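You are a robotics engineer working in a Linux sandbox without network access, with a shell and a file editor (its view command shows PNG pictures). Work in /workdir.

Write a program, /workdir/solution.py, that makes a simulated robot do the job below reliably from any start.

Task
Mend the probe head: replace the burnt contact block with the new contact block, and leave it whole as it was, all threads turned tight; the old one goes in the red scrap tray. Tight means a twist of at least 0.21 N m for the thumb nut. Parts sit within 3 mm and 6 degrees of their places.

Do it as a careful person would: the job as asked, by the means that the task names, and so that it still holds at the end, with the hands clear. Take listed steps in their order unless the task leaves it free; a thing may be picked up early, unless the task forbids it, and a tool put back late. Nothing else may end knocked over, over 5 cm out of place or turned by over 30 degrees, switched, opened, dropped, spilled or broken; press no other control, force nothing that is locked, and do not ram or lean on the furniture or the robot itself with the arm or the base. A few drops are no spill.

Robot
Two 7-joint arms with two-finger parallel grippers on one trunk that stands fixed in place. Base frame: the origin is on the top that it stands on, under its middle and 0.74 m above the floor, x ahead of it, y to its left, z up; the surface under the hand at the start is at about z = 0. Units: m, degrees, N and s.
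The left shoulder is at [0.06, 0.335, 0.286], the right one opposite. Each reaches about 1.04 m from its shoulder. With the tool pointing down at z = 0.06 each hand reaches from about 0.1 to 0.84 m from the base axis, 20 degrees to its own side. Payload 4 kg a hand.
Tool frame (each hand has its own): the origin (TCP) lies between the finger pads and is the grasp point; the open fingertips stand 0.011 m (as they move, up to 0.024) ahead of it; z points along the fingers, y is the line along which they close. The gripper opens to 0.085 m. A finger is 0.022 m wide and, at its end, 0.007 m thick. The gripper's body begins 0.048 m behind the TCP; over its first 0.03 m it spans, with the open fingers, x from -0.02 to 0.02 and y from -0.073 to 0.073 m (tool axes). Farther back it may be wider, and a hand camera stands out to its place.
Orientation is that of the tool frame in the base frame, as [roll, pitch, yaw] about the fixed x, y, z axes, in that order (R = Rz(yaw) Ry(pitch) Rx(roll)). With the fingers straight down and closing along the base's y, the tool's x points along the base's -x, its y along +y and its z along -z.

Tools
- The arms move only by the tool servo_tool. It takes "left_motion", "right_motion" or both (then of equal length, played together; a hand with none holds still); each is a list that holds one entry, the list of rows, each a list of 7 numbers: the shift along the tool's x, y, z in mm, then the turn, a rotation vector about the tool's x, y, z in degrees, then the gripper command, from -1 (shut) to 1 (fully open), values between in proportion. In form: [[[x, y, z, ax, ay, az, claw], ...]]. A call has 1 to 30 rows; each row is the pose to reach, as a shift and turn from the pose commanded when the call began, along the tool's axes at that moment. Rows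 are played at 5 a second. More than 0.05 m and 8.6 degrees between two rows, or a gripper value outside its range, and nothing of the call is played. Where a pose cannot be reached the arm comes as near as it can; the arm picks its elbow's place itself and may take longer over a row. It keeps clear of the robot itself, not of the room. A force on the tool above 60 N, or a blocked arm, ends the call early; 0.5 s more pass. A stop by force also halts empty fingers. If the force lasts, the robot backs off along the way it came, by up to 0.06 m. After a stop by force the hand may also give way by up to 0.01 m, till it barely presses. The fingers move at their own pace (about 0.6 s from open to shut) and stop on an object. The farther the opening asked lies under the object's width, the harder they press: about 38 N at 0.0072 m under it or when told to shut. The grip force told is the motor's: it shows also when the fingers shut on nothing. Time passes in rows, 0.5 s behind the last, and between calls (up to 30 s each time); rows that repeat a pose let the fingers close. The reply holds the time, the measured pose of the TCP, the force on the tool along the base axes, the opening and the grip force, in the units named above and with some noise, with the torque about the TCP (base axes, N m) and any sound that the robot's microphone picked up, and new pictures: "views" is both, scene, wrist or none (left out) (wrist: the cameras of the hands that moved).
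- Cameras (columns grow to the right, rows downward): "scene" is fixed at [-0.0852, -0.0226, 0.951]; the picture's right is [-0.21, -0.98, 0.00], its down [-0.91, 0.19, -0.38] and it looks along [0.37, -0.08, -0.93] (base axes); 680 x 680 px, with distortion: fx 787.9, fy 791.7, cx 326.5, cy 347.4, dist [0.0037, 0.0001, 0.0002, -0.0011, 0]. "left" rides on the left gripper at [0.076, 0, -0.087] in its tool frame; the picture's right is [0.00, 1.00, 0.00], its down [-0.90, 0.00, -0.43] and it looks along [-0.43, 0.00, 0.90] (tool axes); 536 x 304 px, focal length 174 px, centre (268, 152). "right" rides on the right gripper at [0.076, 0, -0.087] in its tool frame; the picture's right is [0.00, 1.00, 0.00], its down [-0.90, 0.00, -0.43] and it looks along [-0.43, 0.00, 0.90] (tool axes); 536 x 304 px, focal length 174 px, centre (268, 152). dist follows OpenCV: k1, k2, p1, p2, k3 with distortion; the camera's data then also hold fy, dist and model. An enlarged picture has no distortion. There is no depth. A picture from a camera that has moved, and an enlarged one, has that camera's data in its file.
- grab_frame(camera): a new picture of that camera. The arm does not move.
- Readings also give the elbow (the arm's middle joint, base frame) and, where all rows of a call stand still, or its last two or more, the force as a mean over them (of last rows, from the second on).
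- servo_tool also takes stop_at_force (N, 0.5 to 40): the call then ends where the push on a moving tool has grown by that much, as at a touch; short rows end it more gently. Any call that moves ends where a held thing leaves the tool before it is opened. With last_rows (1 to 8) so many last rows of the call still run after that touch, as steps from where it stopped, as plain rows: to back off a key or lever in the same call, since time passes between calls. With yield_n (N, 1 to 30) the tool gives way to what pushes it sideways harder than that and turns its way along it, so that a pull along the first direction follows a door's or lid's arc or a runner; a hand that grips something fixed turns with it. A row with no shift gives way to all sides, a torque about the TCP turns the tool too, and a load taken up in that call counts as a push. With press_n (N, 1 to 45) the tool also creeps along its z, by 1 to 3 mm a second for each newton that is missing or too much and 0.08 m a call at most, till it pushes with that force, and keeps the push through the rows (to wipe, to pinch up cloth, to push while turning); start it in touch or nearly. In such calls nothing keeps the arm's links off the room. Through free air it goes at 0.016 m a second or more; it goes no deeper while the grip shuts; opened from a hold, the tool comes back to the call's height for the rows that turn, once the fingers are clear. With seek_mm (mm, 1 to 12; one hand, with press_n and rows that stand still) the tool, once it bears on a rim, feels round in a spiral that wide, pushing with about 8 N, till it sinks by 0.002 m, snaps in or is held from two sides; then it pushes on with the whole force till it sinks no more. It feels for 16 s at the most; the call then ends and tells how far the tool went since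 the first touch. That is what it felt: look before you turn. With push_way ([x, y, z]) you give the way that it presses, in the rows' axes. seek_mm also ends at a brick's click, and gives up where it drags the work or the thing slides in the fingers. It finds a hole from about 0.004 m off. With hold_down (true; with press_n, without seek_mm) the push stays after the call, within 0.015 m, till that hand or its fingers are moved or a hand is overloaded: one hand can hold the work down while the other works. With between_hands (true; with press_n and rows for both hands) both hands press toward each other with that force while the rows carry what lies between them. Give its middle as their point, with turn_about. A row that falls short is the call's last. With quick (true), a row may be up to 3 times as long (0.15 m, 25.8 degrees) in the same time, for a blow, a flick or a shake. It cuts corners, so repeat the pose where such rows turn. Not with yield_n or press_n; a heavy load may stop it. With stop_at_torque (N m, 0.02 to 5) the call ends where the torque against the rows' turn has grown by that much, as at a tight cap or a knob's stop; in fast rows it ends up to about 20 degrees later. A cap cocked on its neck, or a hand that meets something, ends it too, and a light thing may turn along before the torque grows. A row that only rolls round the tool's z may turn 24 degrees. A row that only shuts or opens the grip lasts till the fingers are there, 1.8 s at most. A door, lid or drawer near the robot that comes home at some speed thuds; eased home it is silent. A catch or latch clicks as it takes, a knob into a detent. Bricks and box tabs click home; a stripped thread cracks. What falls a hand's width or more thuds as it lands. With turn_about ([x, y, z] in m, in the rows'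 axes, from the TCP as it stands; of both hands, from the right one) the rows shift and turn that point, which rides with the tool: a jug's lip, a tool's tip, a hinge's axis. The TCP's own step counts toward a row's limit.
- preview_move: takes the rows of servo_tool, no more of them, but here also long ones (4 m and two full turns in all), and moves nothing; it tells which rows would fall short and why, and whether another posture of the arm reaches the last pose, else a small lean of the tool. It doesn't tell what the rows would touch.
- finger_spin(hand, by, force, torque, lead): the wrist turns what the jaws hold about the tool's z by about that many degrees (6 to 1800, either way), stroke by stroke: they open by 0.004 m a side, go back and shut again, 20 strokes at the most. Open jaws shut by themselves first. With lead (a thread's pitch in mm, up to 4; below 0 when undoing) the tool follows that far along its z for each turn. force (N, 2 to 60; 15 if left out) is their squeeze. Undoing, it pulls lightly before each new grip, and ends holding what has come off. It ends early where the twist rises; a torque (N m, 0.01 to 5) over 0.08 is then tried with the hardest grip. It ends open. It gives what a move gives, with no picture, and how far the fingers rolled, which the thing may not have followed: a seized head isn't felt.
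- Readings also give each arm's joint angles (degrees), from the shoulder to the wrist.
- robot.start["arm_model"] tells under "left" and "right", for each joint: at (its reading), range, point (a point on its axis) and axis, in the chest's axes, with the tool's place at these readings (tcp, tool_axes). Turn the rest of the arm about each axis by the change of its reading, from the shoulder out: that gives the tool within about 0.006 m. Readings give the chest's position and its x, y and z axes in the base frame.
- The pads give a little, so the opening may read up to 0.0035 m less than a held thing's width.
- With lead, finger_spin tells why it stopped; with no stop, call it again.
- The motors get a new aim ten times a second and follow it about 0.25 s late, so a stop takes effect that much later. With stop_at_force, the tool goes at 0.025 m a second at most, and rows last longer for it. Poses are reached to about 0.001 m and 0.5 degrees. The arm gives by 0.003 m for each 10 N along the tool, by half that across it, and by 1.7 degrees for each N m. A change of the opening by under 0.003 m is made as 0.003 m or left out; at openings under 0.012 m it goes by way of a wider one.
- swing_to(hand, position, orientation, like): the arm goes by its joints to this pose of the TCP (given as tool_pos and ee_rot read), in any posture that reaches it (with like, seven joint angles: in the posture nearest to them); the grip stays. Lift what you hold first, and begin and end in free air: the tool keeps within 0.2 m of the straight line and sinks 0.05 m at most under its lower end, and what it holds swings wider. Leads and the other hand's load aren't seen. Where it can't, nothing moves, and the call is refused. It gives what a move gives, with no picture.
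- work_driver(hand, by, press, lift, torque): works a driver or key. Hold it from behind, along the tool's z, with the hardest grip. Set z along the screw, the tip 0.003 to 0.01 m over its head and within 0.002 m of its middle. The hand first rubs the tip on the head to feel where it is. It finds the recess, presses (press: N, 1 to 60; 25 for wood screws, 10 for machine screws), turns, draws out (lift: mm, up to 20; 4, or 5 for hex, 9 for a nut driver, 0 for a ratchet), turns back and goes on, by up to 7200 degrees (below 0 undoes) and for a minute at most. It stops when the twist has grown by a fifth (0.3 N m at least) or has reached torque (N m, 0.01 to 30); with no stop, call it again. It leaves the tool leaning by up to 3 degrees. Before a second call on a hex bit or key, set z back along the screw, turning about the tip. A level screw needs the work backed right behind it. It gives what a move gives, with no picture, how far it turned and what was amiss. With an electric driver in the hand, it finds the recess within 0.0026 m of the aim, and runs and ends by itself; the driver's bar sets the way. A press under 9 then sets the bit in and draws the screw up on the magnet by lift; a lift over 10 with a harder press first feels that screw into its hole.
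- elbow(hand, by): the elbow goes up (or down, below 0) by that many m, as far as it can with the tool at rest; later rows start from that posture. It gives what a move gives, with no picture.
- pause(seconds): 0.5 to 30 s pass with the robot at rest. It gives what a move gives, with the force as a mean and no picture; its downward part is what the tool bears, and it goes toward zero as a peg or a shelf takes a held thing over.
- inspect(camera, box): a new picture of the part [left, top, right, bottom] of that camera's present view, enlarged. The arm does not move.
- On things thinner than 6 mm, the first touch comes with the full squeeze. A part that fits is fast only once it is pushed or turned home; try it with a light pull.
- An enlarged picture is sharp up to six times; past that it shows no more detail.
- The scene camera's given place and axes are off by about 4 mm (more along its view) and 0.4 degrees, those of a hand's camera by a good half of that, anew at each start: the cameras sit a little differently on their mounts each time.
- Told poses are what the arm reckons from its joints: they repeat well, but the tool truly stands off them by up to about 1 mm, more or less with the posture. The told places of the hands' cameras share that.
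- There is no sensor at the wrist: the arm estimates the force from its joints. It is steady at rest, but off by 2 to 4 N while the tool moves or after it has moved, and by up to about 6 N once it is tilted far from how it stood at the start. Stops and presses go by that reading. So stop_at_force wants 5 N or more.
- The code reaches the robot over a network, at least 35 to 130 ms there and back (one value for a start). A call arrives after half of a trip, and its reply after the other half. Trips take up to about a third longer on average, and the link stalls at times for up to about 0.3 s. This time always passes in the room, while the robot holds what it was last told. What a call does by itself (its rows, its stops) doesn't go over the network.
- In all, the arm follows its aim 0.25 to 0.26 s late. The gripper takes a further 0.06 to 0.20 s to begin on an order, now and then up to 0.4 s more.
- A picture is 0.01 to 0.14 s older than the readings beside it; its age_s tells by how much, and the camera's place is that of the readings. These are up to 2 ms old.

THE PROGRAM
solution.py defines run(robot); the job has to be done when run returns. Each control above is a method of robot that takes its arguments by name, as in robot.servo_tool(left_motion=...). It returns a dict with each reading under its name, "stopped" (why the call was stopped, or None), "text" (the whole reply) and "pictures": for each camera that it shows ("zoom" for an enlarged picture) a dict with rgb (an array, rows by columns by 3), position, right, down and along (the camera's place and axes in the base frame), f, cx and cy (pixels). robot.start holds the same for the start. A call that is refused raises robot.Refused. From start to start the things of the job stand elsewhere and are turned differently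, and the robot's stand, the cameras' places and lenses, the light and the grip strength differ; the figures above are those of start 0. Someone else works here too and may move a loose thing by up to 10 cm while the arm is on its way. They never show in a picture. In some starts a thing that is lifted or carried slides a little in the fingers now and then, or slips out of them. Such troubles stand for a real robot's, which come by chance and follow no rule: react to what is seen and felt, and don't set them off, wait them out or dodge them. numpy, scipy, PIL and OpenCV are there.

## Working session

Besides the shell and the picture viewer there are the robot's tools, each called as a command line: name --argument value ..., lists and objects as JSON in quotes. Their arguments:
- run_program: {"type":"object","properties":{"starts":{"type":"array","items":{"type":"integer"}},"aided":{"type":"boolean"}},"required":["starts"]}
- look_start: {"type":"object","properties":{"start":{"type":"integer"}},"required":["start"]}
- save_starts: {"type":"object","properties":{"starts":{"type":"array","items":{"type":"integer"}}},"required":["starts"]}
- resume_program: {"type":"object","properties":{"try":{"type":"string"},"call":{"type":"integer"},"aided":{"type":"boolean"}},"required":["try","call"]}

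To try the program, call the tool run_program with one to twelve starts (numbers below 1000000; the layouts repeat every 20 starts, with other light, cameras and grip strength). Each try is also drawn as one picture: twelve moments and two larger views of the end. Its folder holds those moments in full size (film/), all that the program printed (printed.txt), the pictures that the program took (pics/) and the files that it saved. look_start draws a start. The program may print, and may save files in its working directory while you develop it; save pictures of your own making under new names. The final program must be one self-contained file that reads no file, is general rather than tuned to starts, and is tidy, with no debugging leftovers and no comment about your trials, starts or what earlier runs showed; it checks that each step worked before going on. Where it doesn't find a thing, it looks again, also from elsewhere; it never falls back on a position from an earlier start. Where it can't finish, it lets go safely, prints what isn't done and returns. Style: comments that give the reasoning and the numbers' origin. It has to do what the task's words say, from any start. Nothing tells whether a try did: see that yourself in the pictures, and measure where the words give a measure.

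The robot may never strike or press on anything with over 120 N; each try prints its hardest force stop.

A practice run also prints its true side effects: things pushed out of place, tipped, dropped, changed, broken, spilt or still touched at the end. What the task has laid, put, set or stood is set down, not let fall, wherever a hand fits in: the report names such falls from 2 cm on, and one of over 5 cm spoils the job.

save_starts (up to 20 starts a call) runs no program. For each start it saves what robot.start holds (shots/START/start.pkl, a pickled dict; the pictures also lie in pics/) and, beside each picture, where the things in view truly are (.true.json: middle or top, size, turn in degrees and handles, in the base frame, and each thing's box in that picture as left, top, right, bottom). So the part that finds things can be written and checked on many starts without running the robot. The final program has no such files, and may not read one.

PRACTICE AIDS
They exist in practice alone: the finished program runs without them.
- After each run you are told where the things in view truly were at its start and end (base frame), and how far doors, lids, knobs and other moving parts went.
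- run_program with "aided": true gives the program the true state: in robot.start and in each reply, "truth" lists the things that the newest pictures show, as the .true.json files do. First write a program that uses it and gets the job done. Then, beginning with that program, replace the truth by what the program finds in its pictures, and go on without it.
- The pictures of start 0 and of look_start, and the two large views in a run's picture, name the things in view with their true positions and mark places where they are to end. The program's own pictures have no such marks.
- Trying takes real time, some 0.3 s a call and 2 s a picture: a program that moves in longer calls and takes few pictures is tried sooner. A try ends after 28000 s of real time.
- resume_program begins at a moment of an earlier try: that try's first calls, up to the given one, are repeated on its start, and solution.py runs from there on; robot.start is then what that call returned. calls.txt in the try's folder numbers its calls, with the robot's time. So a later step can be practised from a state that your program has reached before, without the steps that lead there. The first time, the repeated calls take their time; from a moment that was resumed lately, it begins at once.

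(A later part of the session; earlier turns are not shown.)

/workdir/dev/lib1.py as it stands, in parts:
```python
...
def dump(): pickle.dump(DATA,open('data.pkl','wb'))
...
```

```bash
cd /workdir; mkdir -p ds; cat > dev/conv.py <<'E'
import pickle,sys,cv2,numpy as np,glob,os
for d in sys.argv[1:]:
    D=pickle.load(open(d+'/data.pkl','rb'))
    for e in D:
        for k,p in e['pics'].items():
            p['png']=cv2.imencode('.png',np.asarray(p.pop('rgb')).astype(np.uint8))[1].tobytes()
    pickle.dump(D,open('ds/'+os.path.basename(d)+'.pkl','wb'))
    print(d,len(D))
E
python3 dev/conv.py runs/016_start* runs/015_start*; ls -la ds
cat > dev/dsl.py <<'E'
import pickle,cv2,numpy as np
def load(n):
    D=pickle.load(open('/workdir/ds/%s.pkl'%n,'rb'))
    for e in D:
        for k,p in e['pics'].items():
            p['rgb']=cv2.imdecode(np.frombuffer(p.pop('png'),np.uint8),1)
    return D
def sheet(ims,cols,out,labels=None,w=None):
    ims=[np.ascontiguousarray(i).copy() for i in ims]
    ims=[np.dstack([i]*3) if i.ndim==2 else i for i in ims]
    if w: ims=[cv2.resize(i,(w,int(i.shape[0]*w/i.shape[1])),interpolation=cv2.INTER_AREA) for i in ims]
    H=max(i.shape[0] for i in ims);W=max(i.shape[1] for i in ims)
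    S=np.zeros((H*((len(ims)+cols-1)//cols),W*cols,3),np.uint8)
    for k,i in enumerate(ims):
        if labels:
            cv2.putText(i,str(labels[k]),(3,14),0,0.45,(0,0,0),3);cv2.putText(i,str(labels[k]),(3,14),0,0.45,(255,255,255),1)
        S[k//cols*H:k//cols*H+i.shape[0],k%cols*W:k%cols*W+i.shape[1]]=i
    cv2.imwrite(out,S[...,::-1])
E
cd dev; python3 -c "
from dsl import *
D=load('016_start5')
print([(i,e['tag']) for i,e in enumerate(D)])
print({k:(v if k!='rgb' else v.shape) for k,v in D[3]['pics']['zoom'].items()})
"
```

```text
runs/016_start0 82
runs/016_start10 104
runs/016_start4 109
runs/016_start5 106
runs/015_start0 15
runs/015_start10 15
runs/015_start5 15
total 105244
drwxr-xr-x 2 agent agent     4096 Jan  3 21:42 .
drwxr-xr-x 8 agent agent     4096 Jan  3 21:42 ..
-rw-r--r-- 1 agent agent  5296790 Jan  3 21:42 015_start0.pkl
-rw-r--r-- 1 agent agent  5006333 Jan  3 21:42 015_start10.pkl
-rw-r--r-- 1 agent agent  4323647 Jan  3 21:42 015_start5.pkl
-rw-r--r-- 1 agent agent 22137115 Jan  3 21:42 016_start0.pkl
-rw-r--r-- 1 agent agent 27064479 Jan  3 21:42 016_start10.pkl
-rw-r--r-- 1 agent agent 22673241 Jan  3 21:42 016_start4.pkl
-rw-r--r-- 1 agent agent 21241926 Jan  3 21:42 016_start5.pkl
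[(0, 'start'), (1, 'scene'), (2, 'high'), (3, 'cal'), (4, 'calwide'), (5, 'cal'), (6, 'calwide'), (7, 'cal'), (8, 'calwide'), (9, 'nut_open'), (10, 'nut_open'), (11, 'nut_open'), (12, 'nut_open'), (13, 'thumb nut held wide'), (14, 'thumb nut held mid'), (15, 'thumb nut held'), (16, 'thumb nut down'), (17, 'thumb nut put'), (18, 'nut_open'), (19, 'nut_open'), (20, 'nut_open'), (21, 'nut_open'), (22, 'thumb nut held wide'), (23, 'thumb nut held mid'), (24, 'thumb nut held'), (25, 'thumb nut down'), (26, 'thumb nut put'), (27, 'nonuts'), (28, 'clamp plate wide'), (29, 'clamp plate look'), (30, 'clamp plate hover'), (31, 'clamp plate at'), (32, 'clamp plate gripped'), (33, 'clamp plate held wide'), (34, 'clamp plate held mid'), (35, 'clamp plate held'), (36, 'clamp plate down'), (37, 'clamp plate put'), (38, 'burnt contact block wide'), (39, 'burnt contact block look'), (40, 'burnt contact block hover'), (41, 'burnt contact block at'), (42, 'burnt contact block gripped'), (43, 'burnt contact block held wide'), (44, 'burnt contact block held mid'), (45, 'burnt contact block held'), (46, 'burnt contact block down'), (47, 'burnt contact block put'), (48, 'tray'), (49, 'bare'), (50, 'bare0'), (51, 'bare1'), (52, 'bare2'), (53, 'bare'), (54, 'bare0'), (55, 'bare1'), (56, 'bare2'), (57, 'bare'), (58, 'bare0'), (59, 'bare1'), (60, 'bare2'), (61, 'new contact block wide'), (62, 'new contact block look'), (63, 'new contact block hover'), (64, 'new contact block at'), (65, 'new contact block gripped'), (66, 'new contact block held wide'), (67, 'new contact block held mid'), (68, 'new contact block held'), (69, 'new contact block down'), (70, 'new contact block put'), (71, 'clamp plate wide'), (72, 'clamp plate look'), (73, 'clamp plate hover'), (74, 'clamp plate at'), (75, 'clamp plate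 gripped'), (76, 'clamp plate held wide'), (77, 'clamp plate held mid'), (78, 'clamp plate held'), (79, 'clamp plate down'), (80, 'clamp plate put'), (81, 'thumb nut wide'), (82, 'thumb nut look'), (83, 'thumb nut hover'), (84, 'thumb nut at'), (85, 'thumb nut gripped'), (86, 'thumb nut held wide'), (87, 'thumb nut held mid'), (88, 'thumb nut held'), (89, 'thumb nut down'), (90, 'thumb nut wide'), (91, 'thumb nut look'), (92, 'thumb nut hover'), (93, 'thumb nut at'), (94, 'thumb nut gripped'), (95, 'thumb nut held wide'), (96, 'thumb nut held mid'), (97, 'thumb nut held'), (98, 'thumb nut down'), (99, 'nut_open'), (100, 'nut_open'), (101, 'nut_open'), (102, 'nut_open'), (103, 'nut_open'), (104, 'nut_open'), (105, 'final')]
{'position': array([0.4091, 0.0101, 0.2166]), 'right': array([-0.5996, -0.8003,  0.0013]), 'down': array([-0.7225,  0.542 ,  0.4292]), 'along': array([-0.3442,  0.2564, -0.9032]), 'f': 466.6, 'cx': 270.7, 'cy': 172.1, 'age_s': 0.041, 'rgb': (304, 536, 3)}
```

View /workdir/start0/pics/000_scene.png

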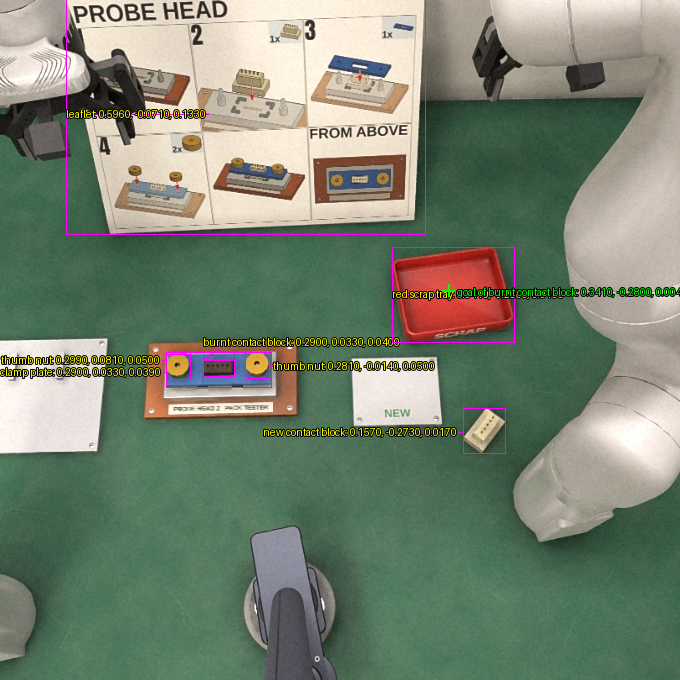

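```bash
cd /workdir/dev; python3 -c "
from dsl import *
D=load('016_start5')
ix=[2,3,4,5,7,9,13,14,15,17,27,29,30,32,34,39,40,45]
sheet([list(D[i]['pics'].values())[0]['rgb'] for i in ix],3,'/tmp/a.png',['%d %s'%(i,D[i]['tag']) for i in ix])
ix=[47,48,49,50,51,53,61,62,63,65,67,68,72,77,79,82,87,88]
sheet([list(D[i]['pics'].values())[0]['rgb'] for i in ix],3,'/tmp/b.png',['%d %s'%(i,D[i]['tag']) for i in ix])
"
```

```text
(no output)
```

View /tmp/a.png

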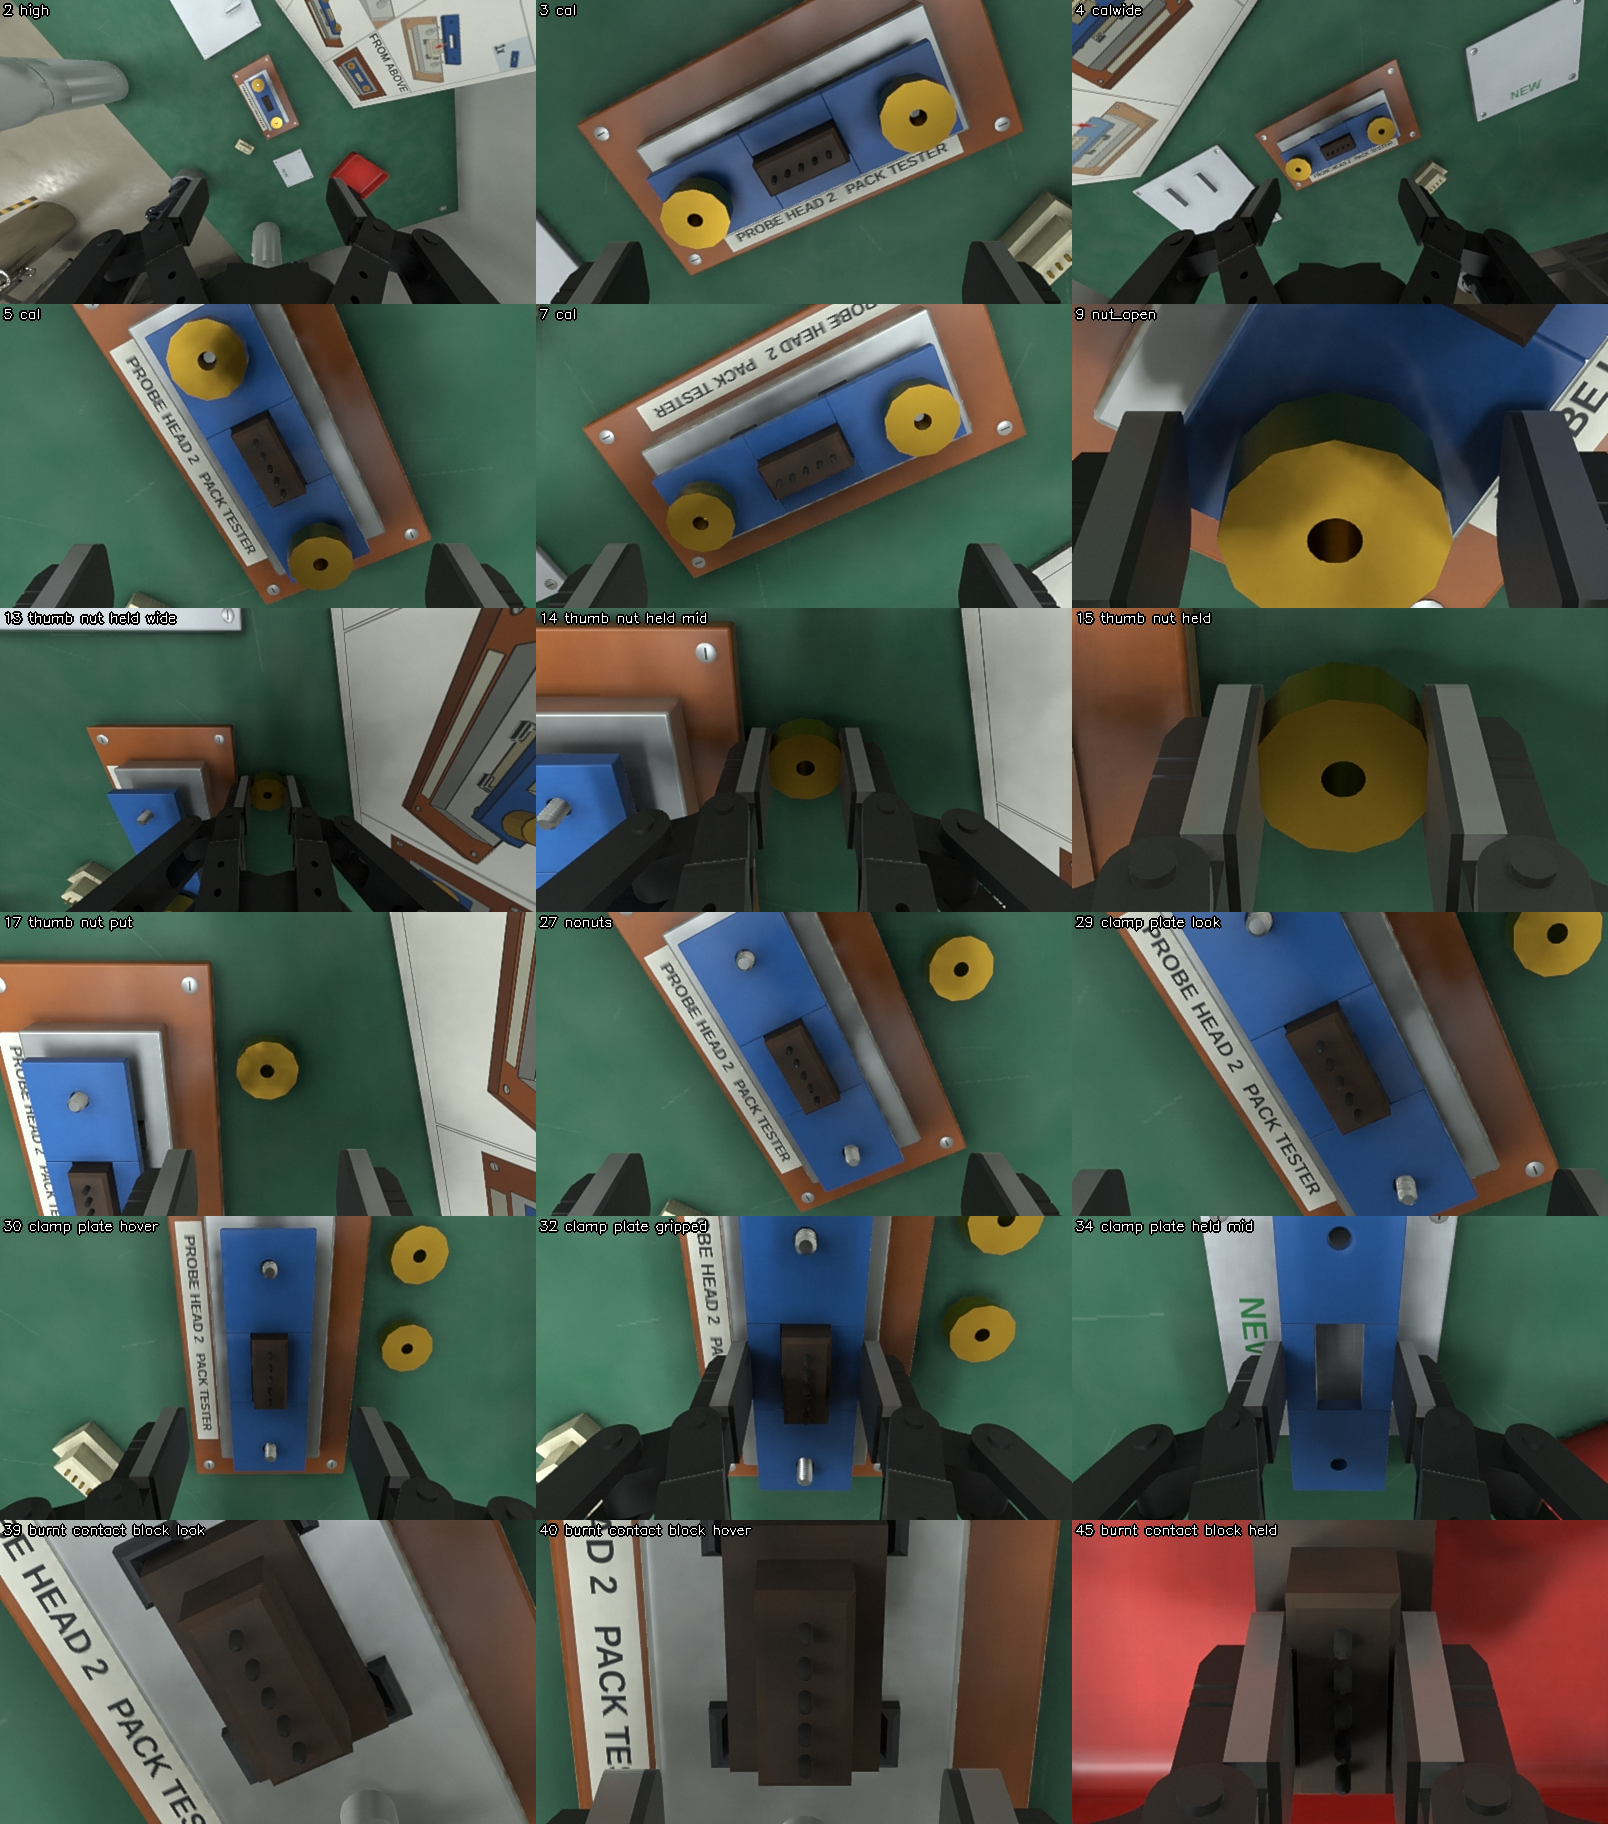

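View /tmp/b.png

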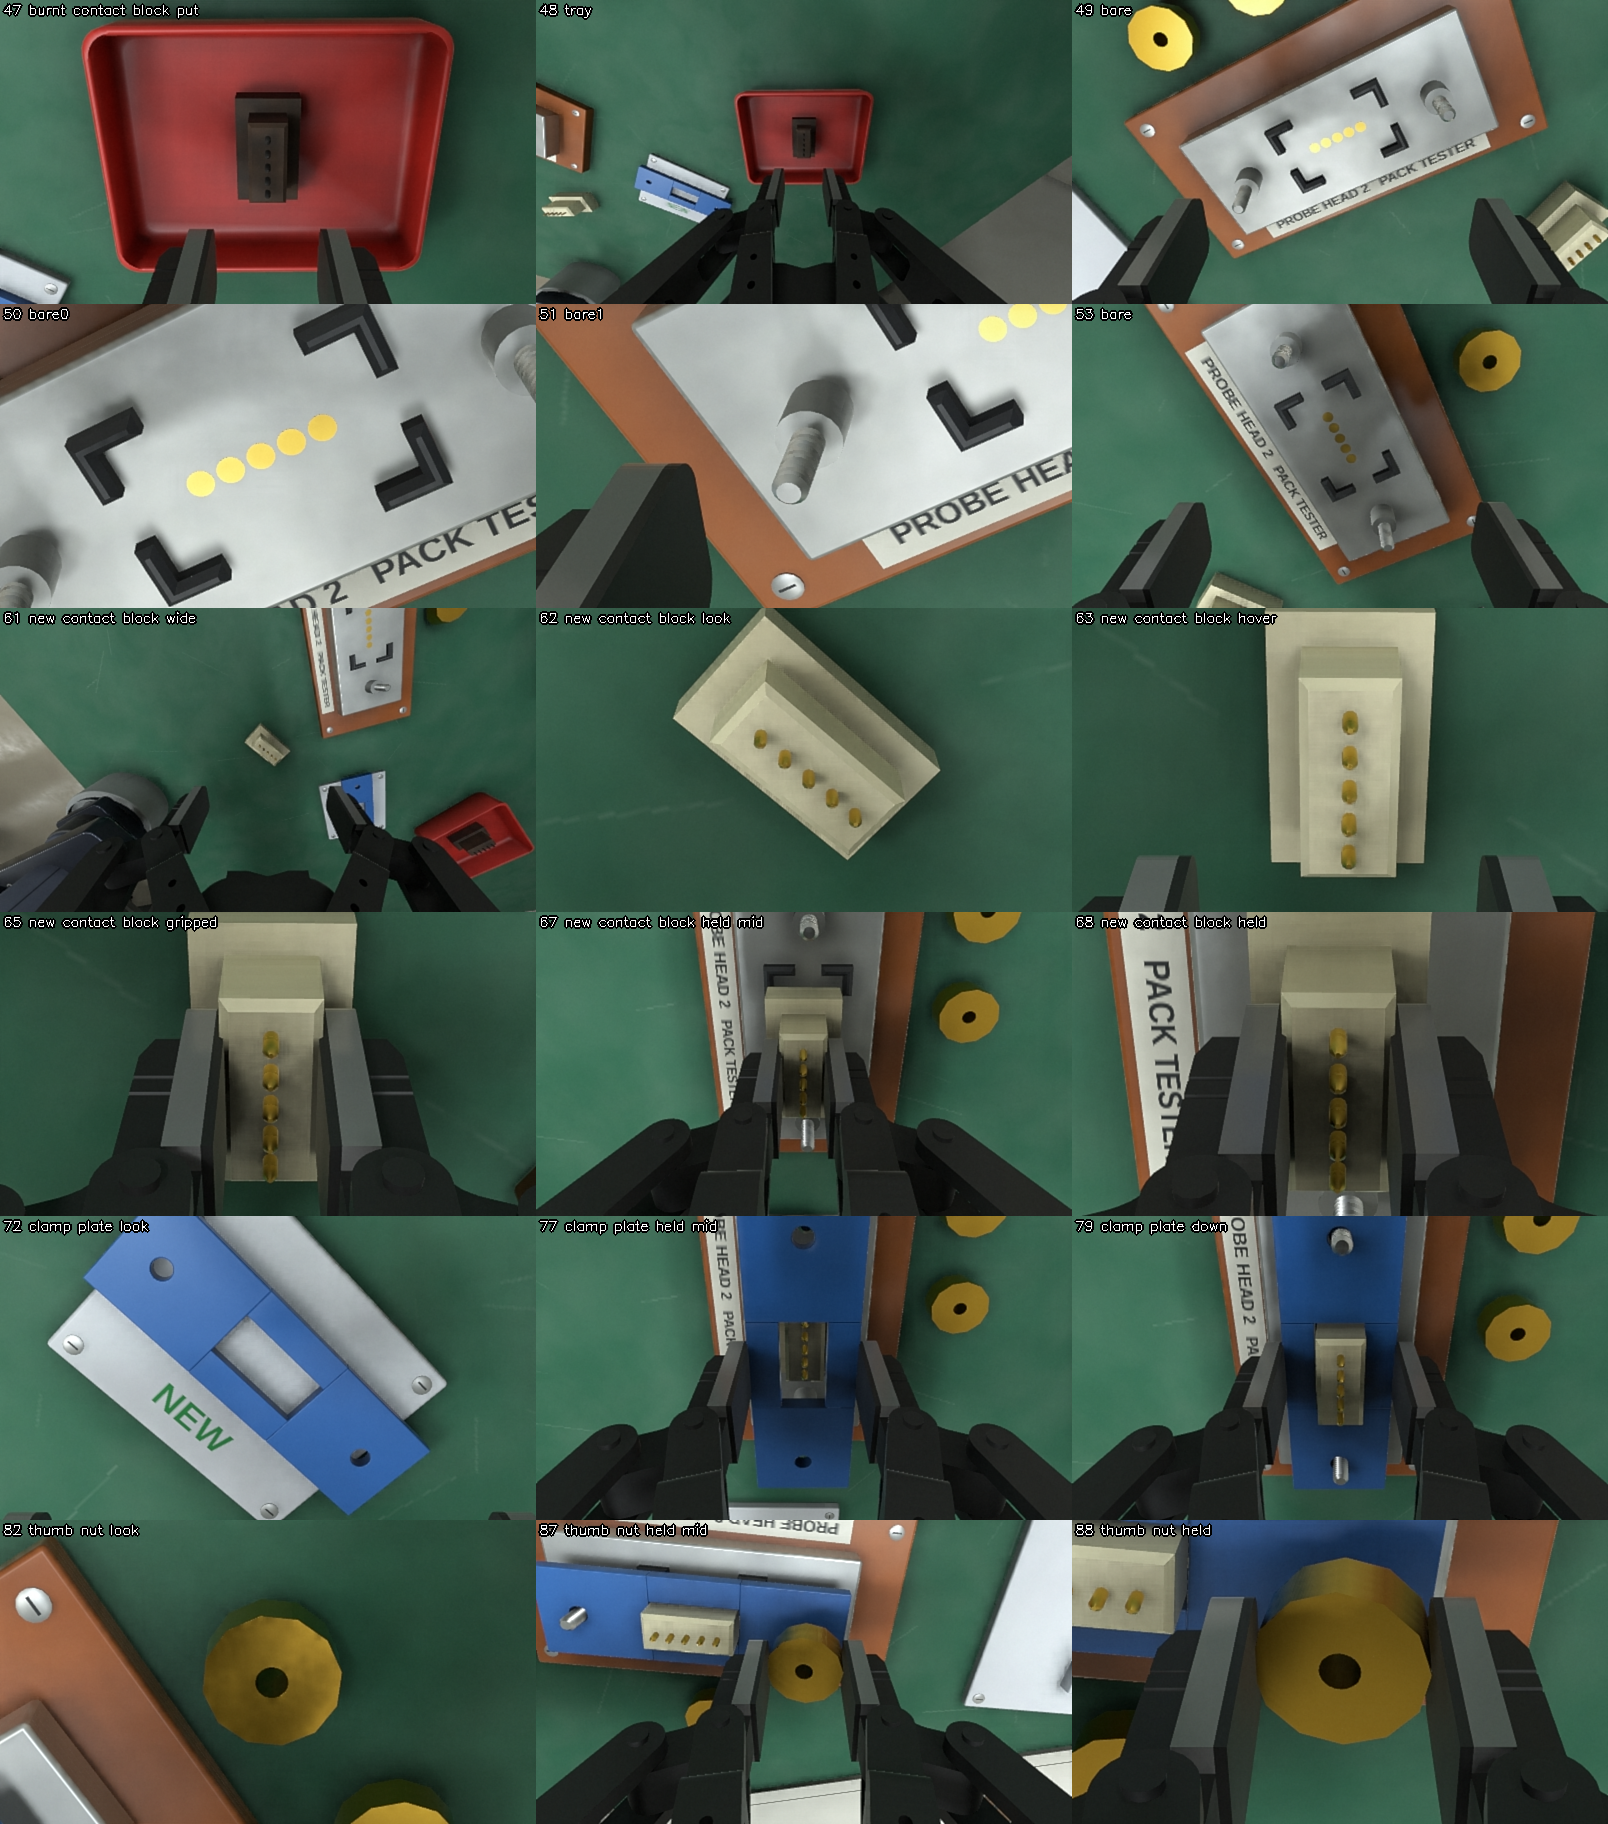

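```bash
cd /workdir/dev; python3 -c "
from dsl import *
S=[0]+list(range(2,20))
T={s:pickle.load(open('../shots/%d/start.pkl'%s,'rb')) for s in S}
sheet([T[s]['pictures']['scene']['rgb'] for s in S],5,'/tmp/a.png',S,w=400)
sheet([T[s]['pictures'][k]['rgb'] for s in S for k in ('left','right')],6,'/tmp/b.png',[s for s in S for k in 'lr'],w=335)
import json
for s in S:
    th={}
    for k in ('scene','left','right'):
        for t in json.load(open('../shots/%d/pics/000_%s.true.json'%(s,k)))['things']:
            if 'centre' in t: th[t['name']]=t
    print(s,' '.join('%s %s %d'%(n[:5],th[n]['centre'],th[n]['yaw']) for n in ('clamp plate','new contact block','red scrap tray','leaflet') if n in th), np.round(T[s]['pictures']['scene']['position'],2))
print(T[0].keys())
"
```

```text
0 clamp [0.29, 0.033, 0.039] -101 new c [0.157, -0.273, 0.017] -51 red s [0.341, -0.28, 0.015] -93 leafl [0.596, -0.071, 0.133] -99 [-0.09 -0.02  0.95]
2 clamp [0.277, 0.143, 0.039] -75 new c [0.138, 0.087, 0.017] 125 red s [0.464, -0.121, 0.015] -69 leafl [0.486, 0.229, 0.133] -86 [-0.27  0.11  1.35]
3 clamp [0.359, 0.133, 0.039] -97 new c [0.224, 0.091, 0.017] -147 red s [0.435, -0.176, 0.015] -120 leafl [0.588, 0.197, 0.133] -88 [0.09 0.13 1.  ]
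4 clamp [0.343, 0.18, 0.039] -102 new c [0.094, 0.092, 0.017] 156 red s [0.453, -0.142, 0.015] -97 leafl [0.584, 0.18, 0.133] -82 [-0.06 -0.05  0.99]
5 clamp [0.349, 0.056, 0.039] -100 new c [0.219, -0.007, 0.017] 112 red s [0.44, -0.291, 0.015] -69 leafl [0.591, 0.127, 0.133] -83 [-0.14  0.18  1.29]
6 clamp [0.28, 0.146, 0.039] -87 new c [0.26, -0.115, 0.023] -73 red s [0.492, -0.157, 0.015] -68 leafl [0.465, 0.227, 0.133] -93 [0.01 0.49 0.86]
7 clamp [0.256, 0.185, 0.039] -78 new c [0.194, -0.056, 0.017] -171 red s [0.339, -0.178, 0.015] -53 leafl [0.474, 0.27, 0.133] -67 [-0.08  0.13  1.09]
8 clamp [0.447, 0.076, 0.039] -167 new c [0.354, 0.203, 0.017] 43 red s [0.237, -0.184, 0.015] 160 leafl [0.6, -0.19, 0.133] -170 [0.17 0.37 0.99]
9 clamp [0.237, 0.203, 0.039] -75 new c [0.188, -0.11, 0.017] -19 red s [0.462, -0.069, 0.015] -103 leafl [0.473, 0.354, 0.133] -79 [-0.09 -0.03  1.04]
10 clamp [0.308, 0.187, 0.039] -89 new c [0.435, 0.235, 0.017] -145 red s [0.525, -0.1, 0.015] -111 leafl [0.606, 0.301, 0.133] -87 [0.11 0.24 0.99]
11 clamp [0.362, 0.124, 0.039] -150 new c [0.107, 0.159, 0.017] 172 red s [0.172, -0.13, 0.015] 171 leafl [0.545, -0.056, 0.133] -165 [0.09 0.48 1.01]
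12 clamp [0.199, 0.031, 0.039] -99 new c [0.335, 0.021, 0.017] 173 red s [0.324, -0.268, 0.015] -96 leafl [0.53, 0.06, 0.133] -100 [-0.03  0.03  1.  ]
13 clamp [0.311, 0.024, 0.039] -103 new c [0.151, -0.218, 0.017] 91 red s [0.358, -0.305, 0.015] -103 leafl [0.601, -0.106, 0.133] -107 [0.03 0.16 0.97]
14 clamp [0.288, 0.178, 0.039] -86 new c [0.141, 0.212, 0.017] -57 red s [0.455, -0.157, 0.015] -85 leafl [0.554, 0.29, 0.133] -76 [-0.2   0.04  1.41]
15 clamp [0.252, 0.147, 0.039] -76 new c [0.117, 0.043, 0.017] -114 red s [0.476, -0.149, 0.015] -82 leafl [0.447, 0.326, 0.133] -87 [-0.13 -0.06  1.04]
16 clamp [0.437, 0.182, 0.039] -146 new c [0.307, 0.078, 0.023] -166 red s [0.254, -0.117, 0.015] -158 leafl [0.597, 0.044, 0.133] -139 [0.44 0.84 0.59]
17 clamp [0.365, -0.051, 0.039] -11 new c [0.57, -0.108, 0.023] 28 red s [0.705, 0.064, 0.015] -40 leafl [0.371, 0.169, 0.133] -27 [ 0.25 -0.33  0.94]
18 clamp [0.275, 0.148, 0.039] -98 new c [0.142, 0.182, 0.017] -51 red s [0.443, -0.167, 0.015] -94 leafl [0.571, 0.222, 0.133] -108 [-0.08  0.12  1.06]
19 clamp [0.263, 0.203, 0.039] -83 new c [0.162, 0.163, 0.017] 122 red s [0.46, -0.086, 0.015] -99 leafl [0.449, 0.315, 0.133] -78 [-0.07 -0.05  0.98]
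dict_keys(['stopped', 'text', 'clock', 'left_tool_pos', 'left_ee_rot', 'left_contact_force', 'left_moment', 'left_finger_gap', 'left_finger_force', 'left_joint angles', 'left_elbow', 'right_tool_pos', 'right_ee_rot', 'right_contact_force', 'right_moment', 'right_finger_gap', 'right_finger_force', 'right_joint angles', 'right_elbow', 'chest position', 'chest axes', 'pictures', 'arm_model'])
```

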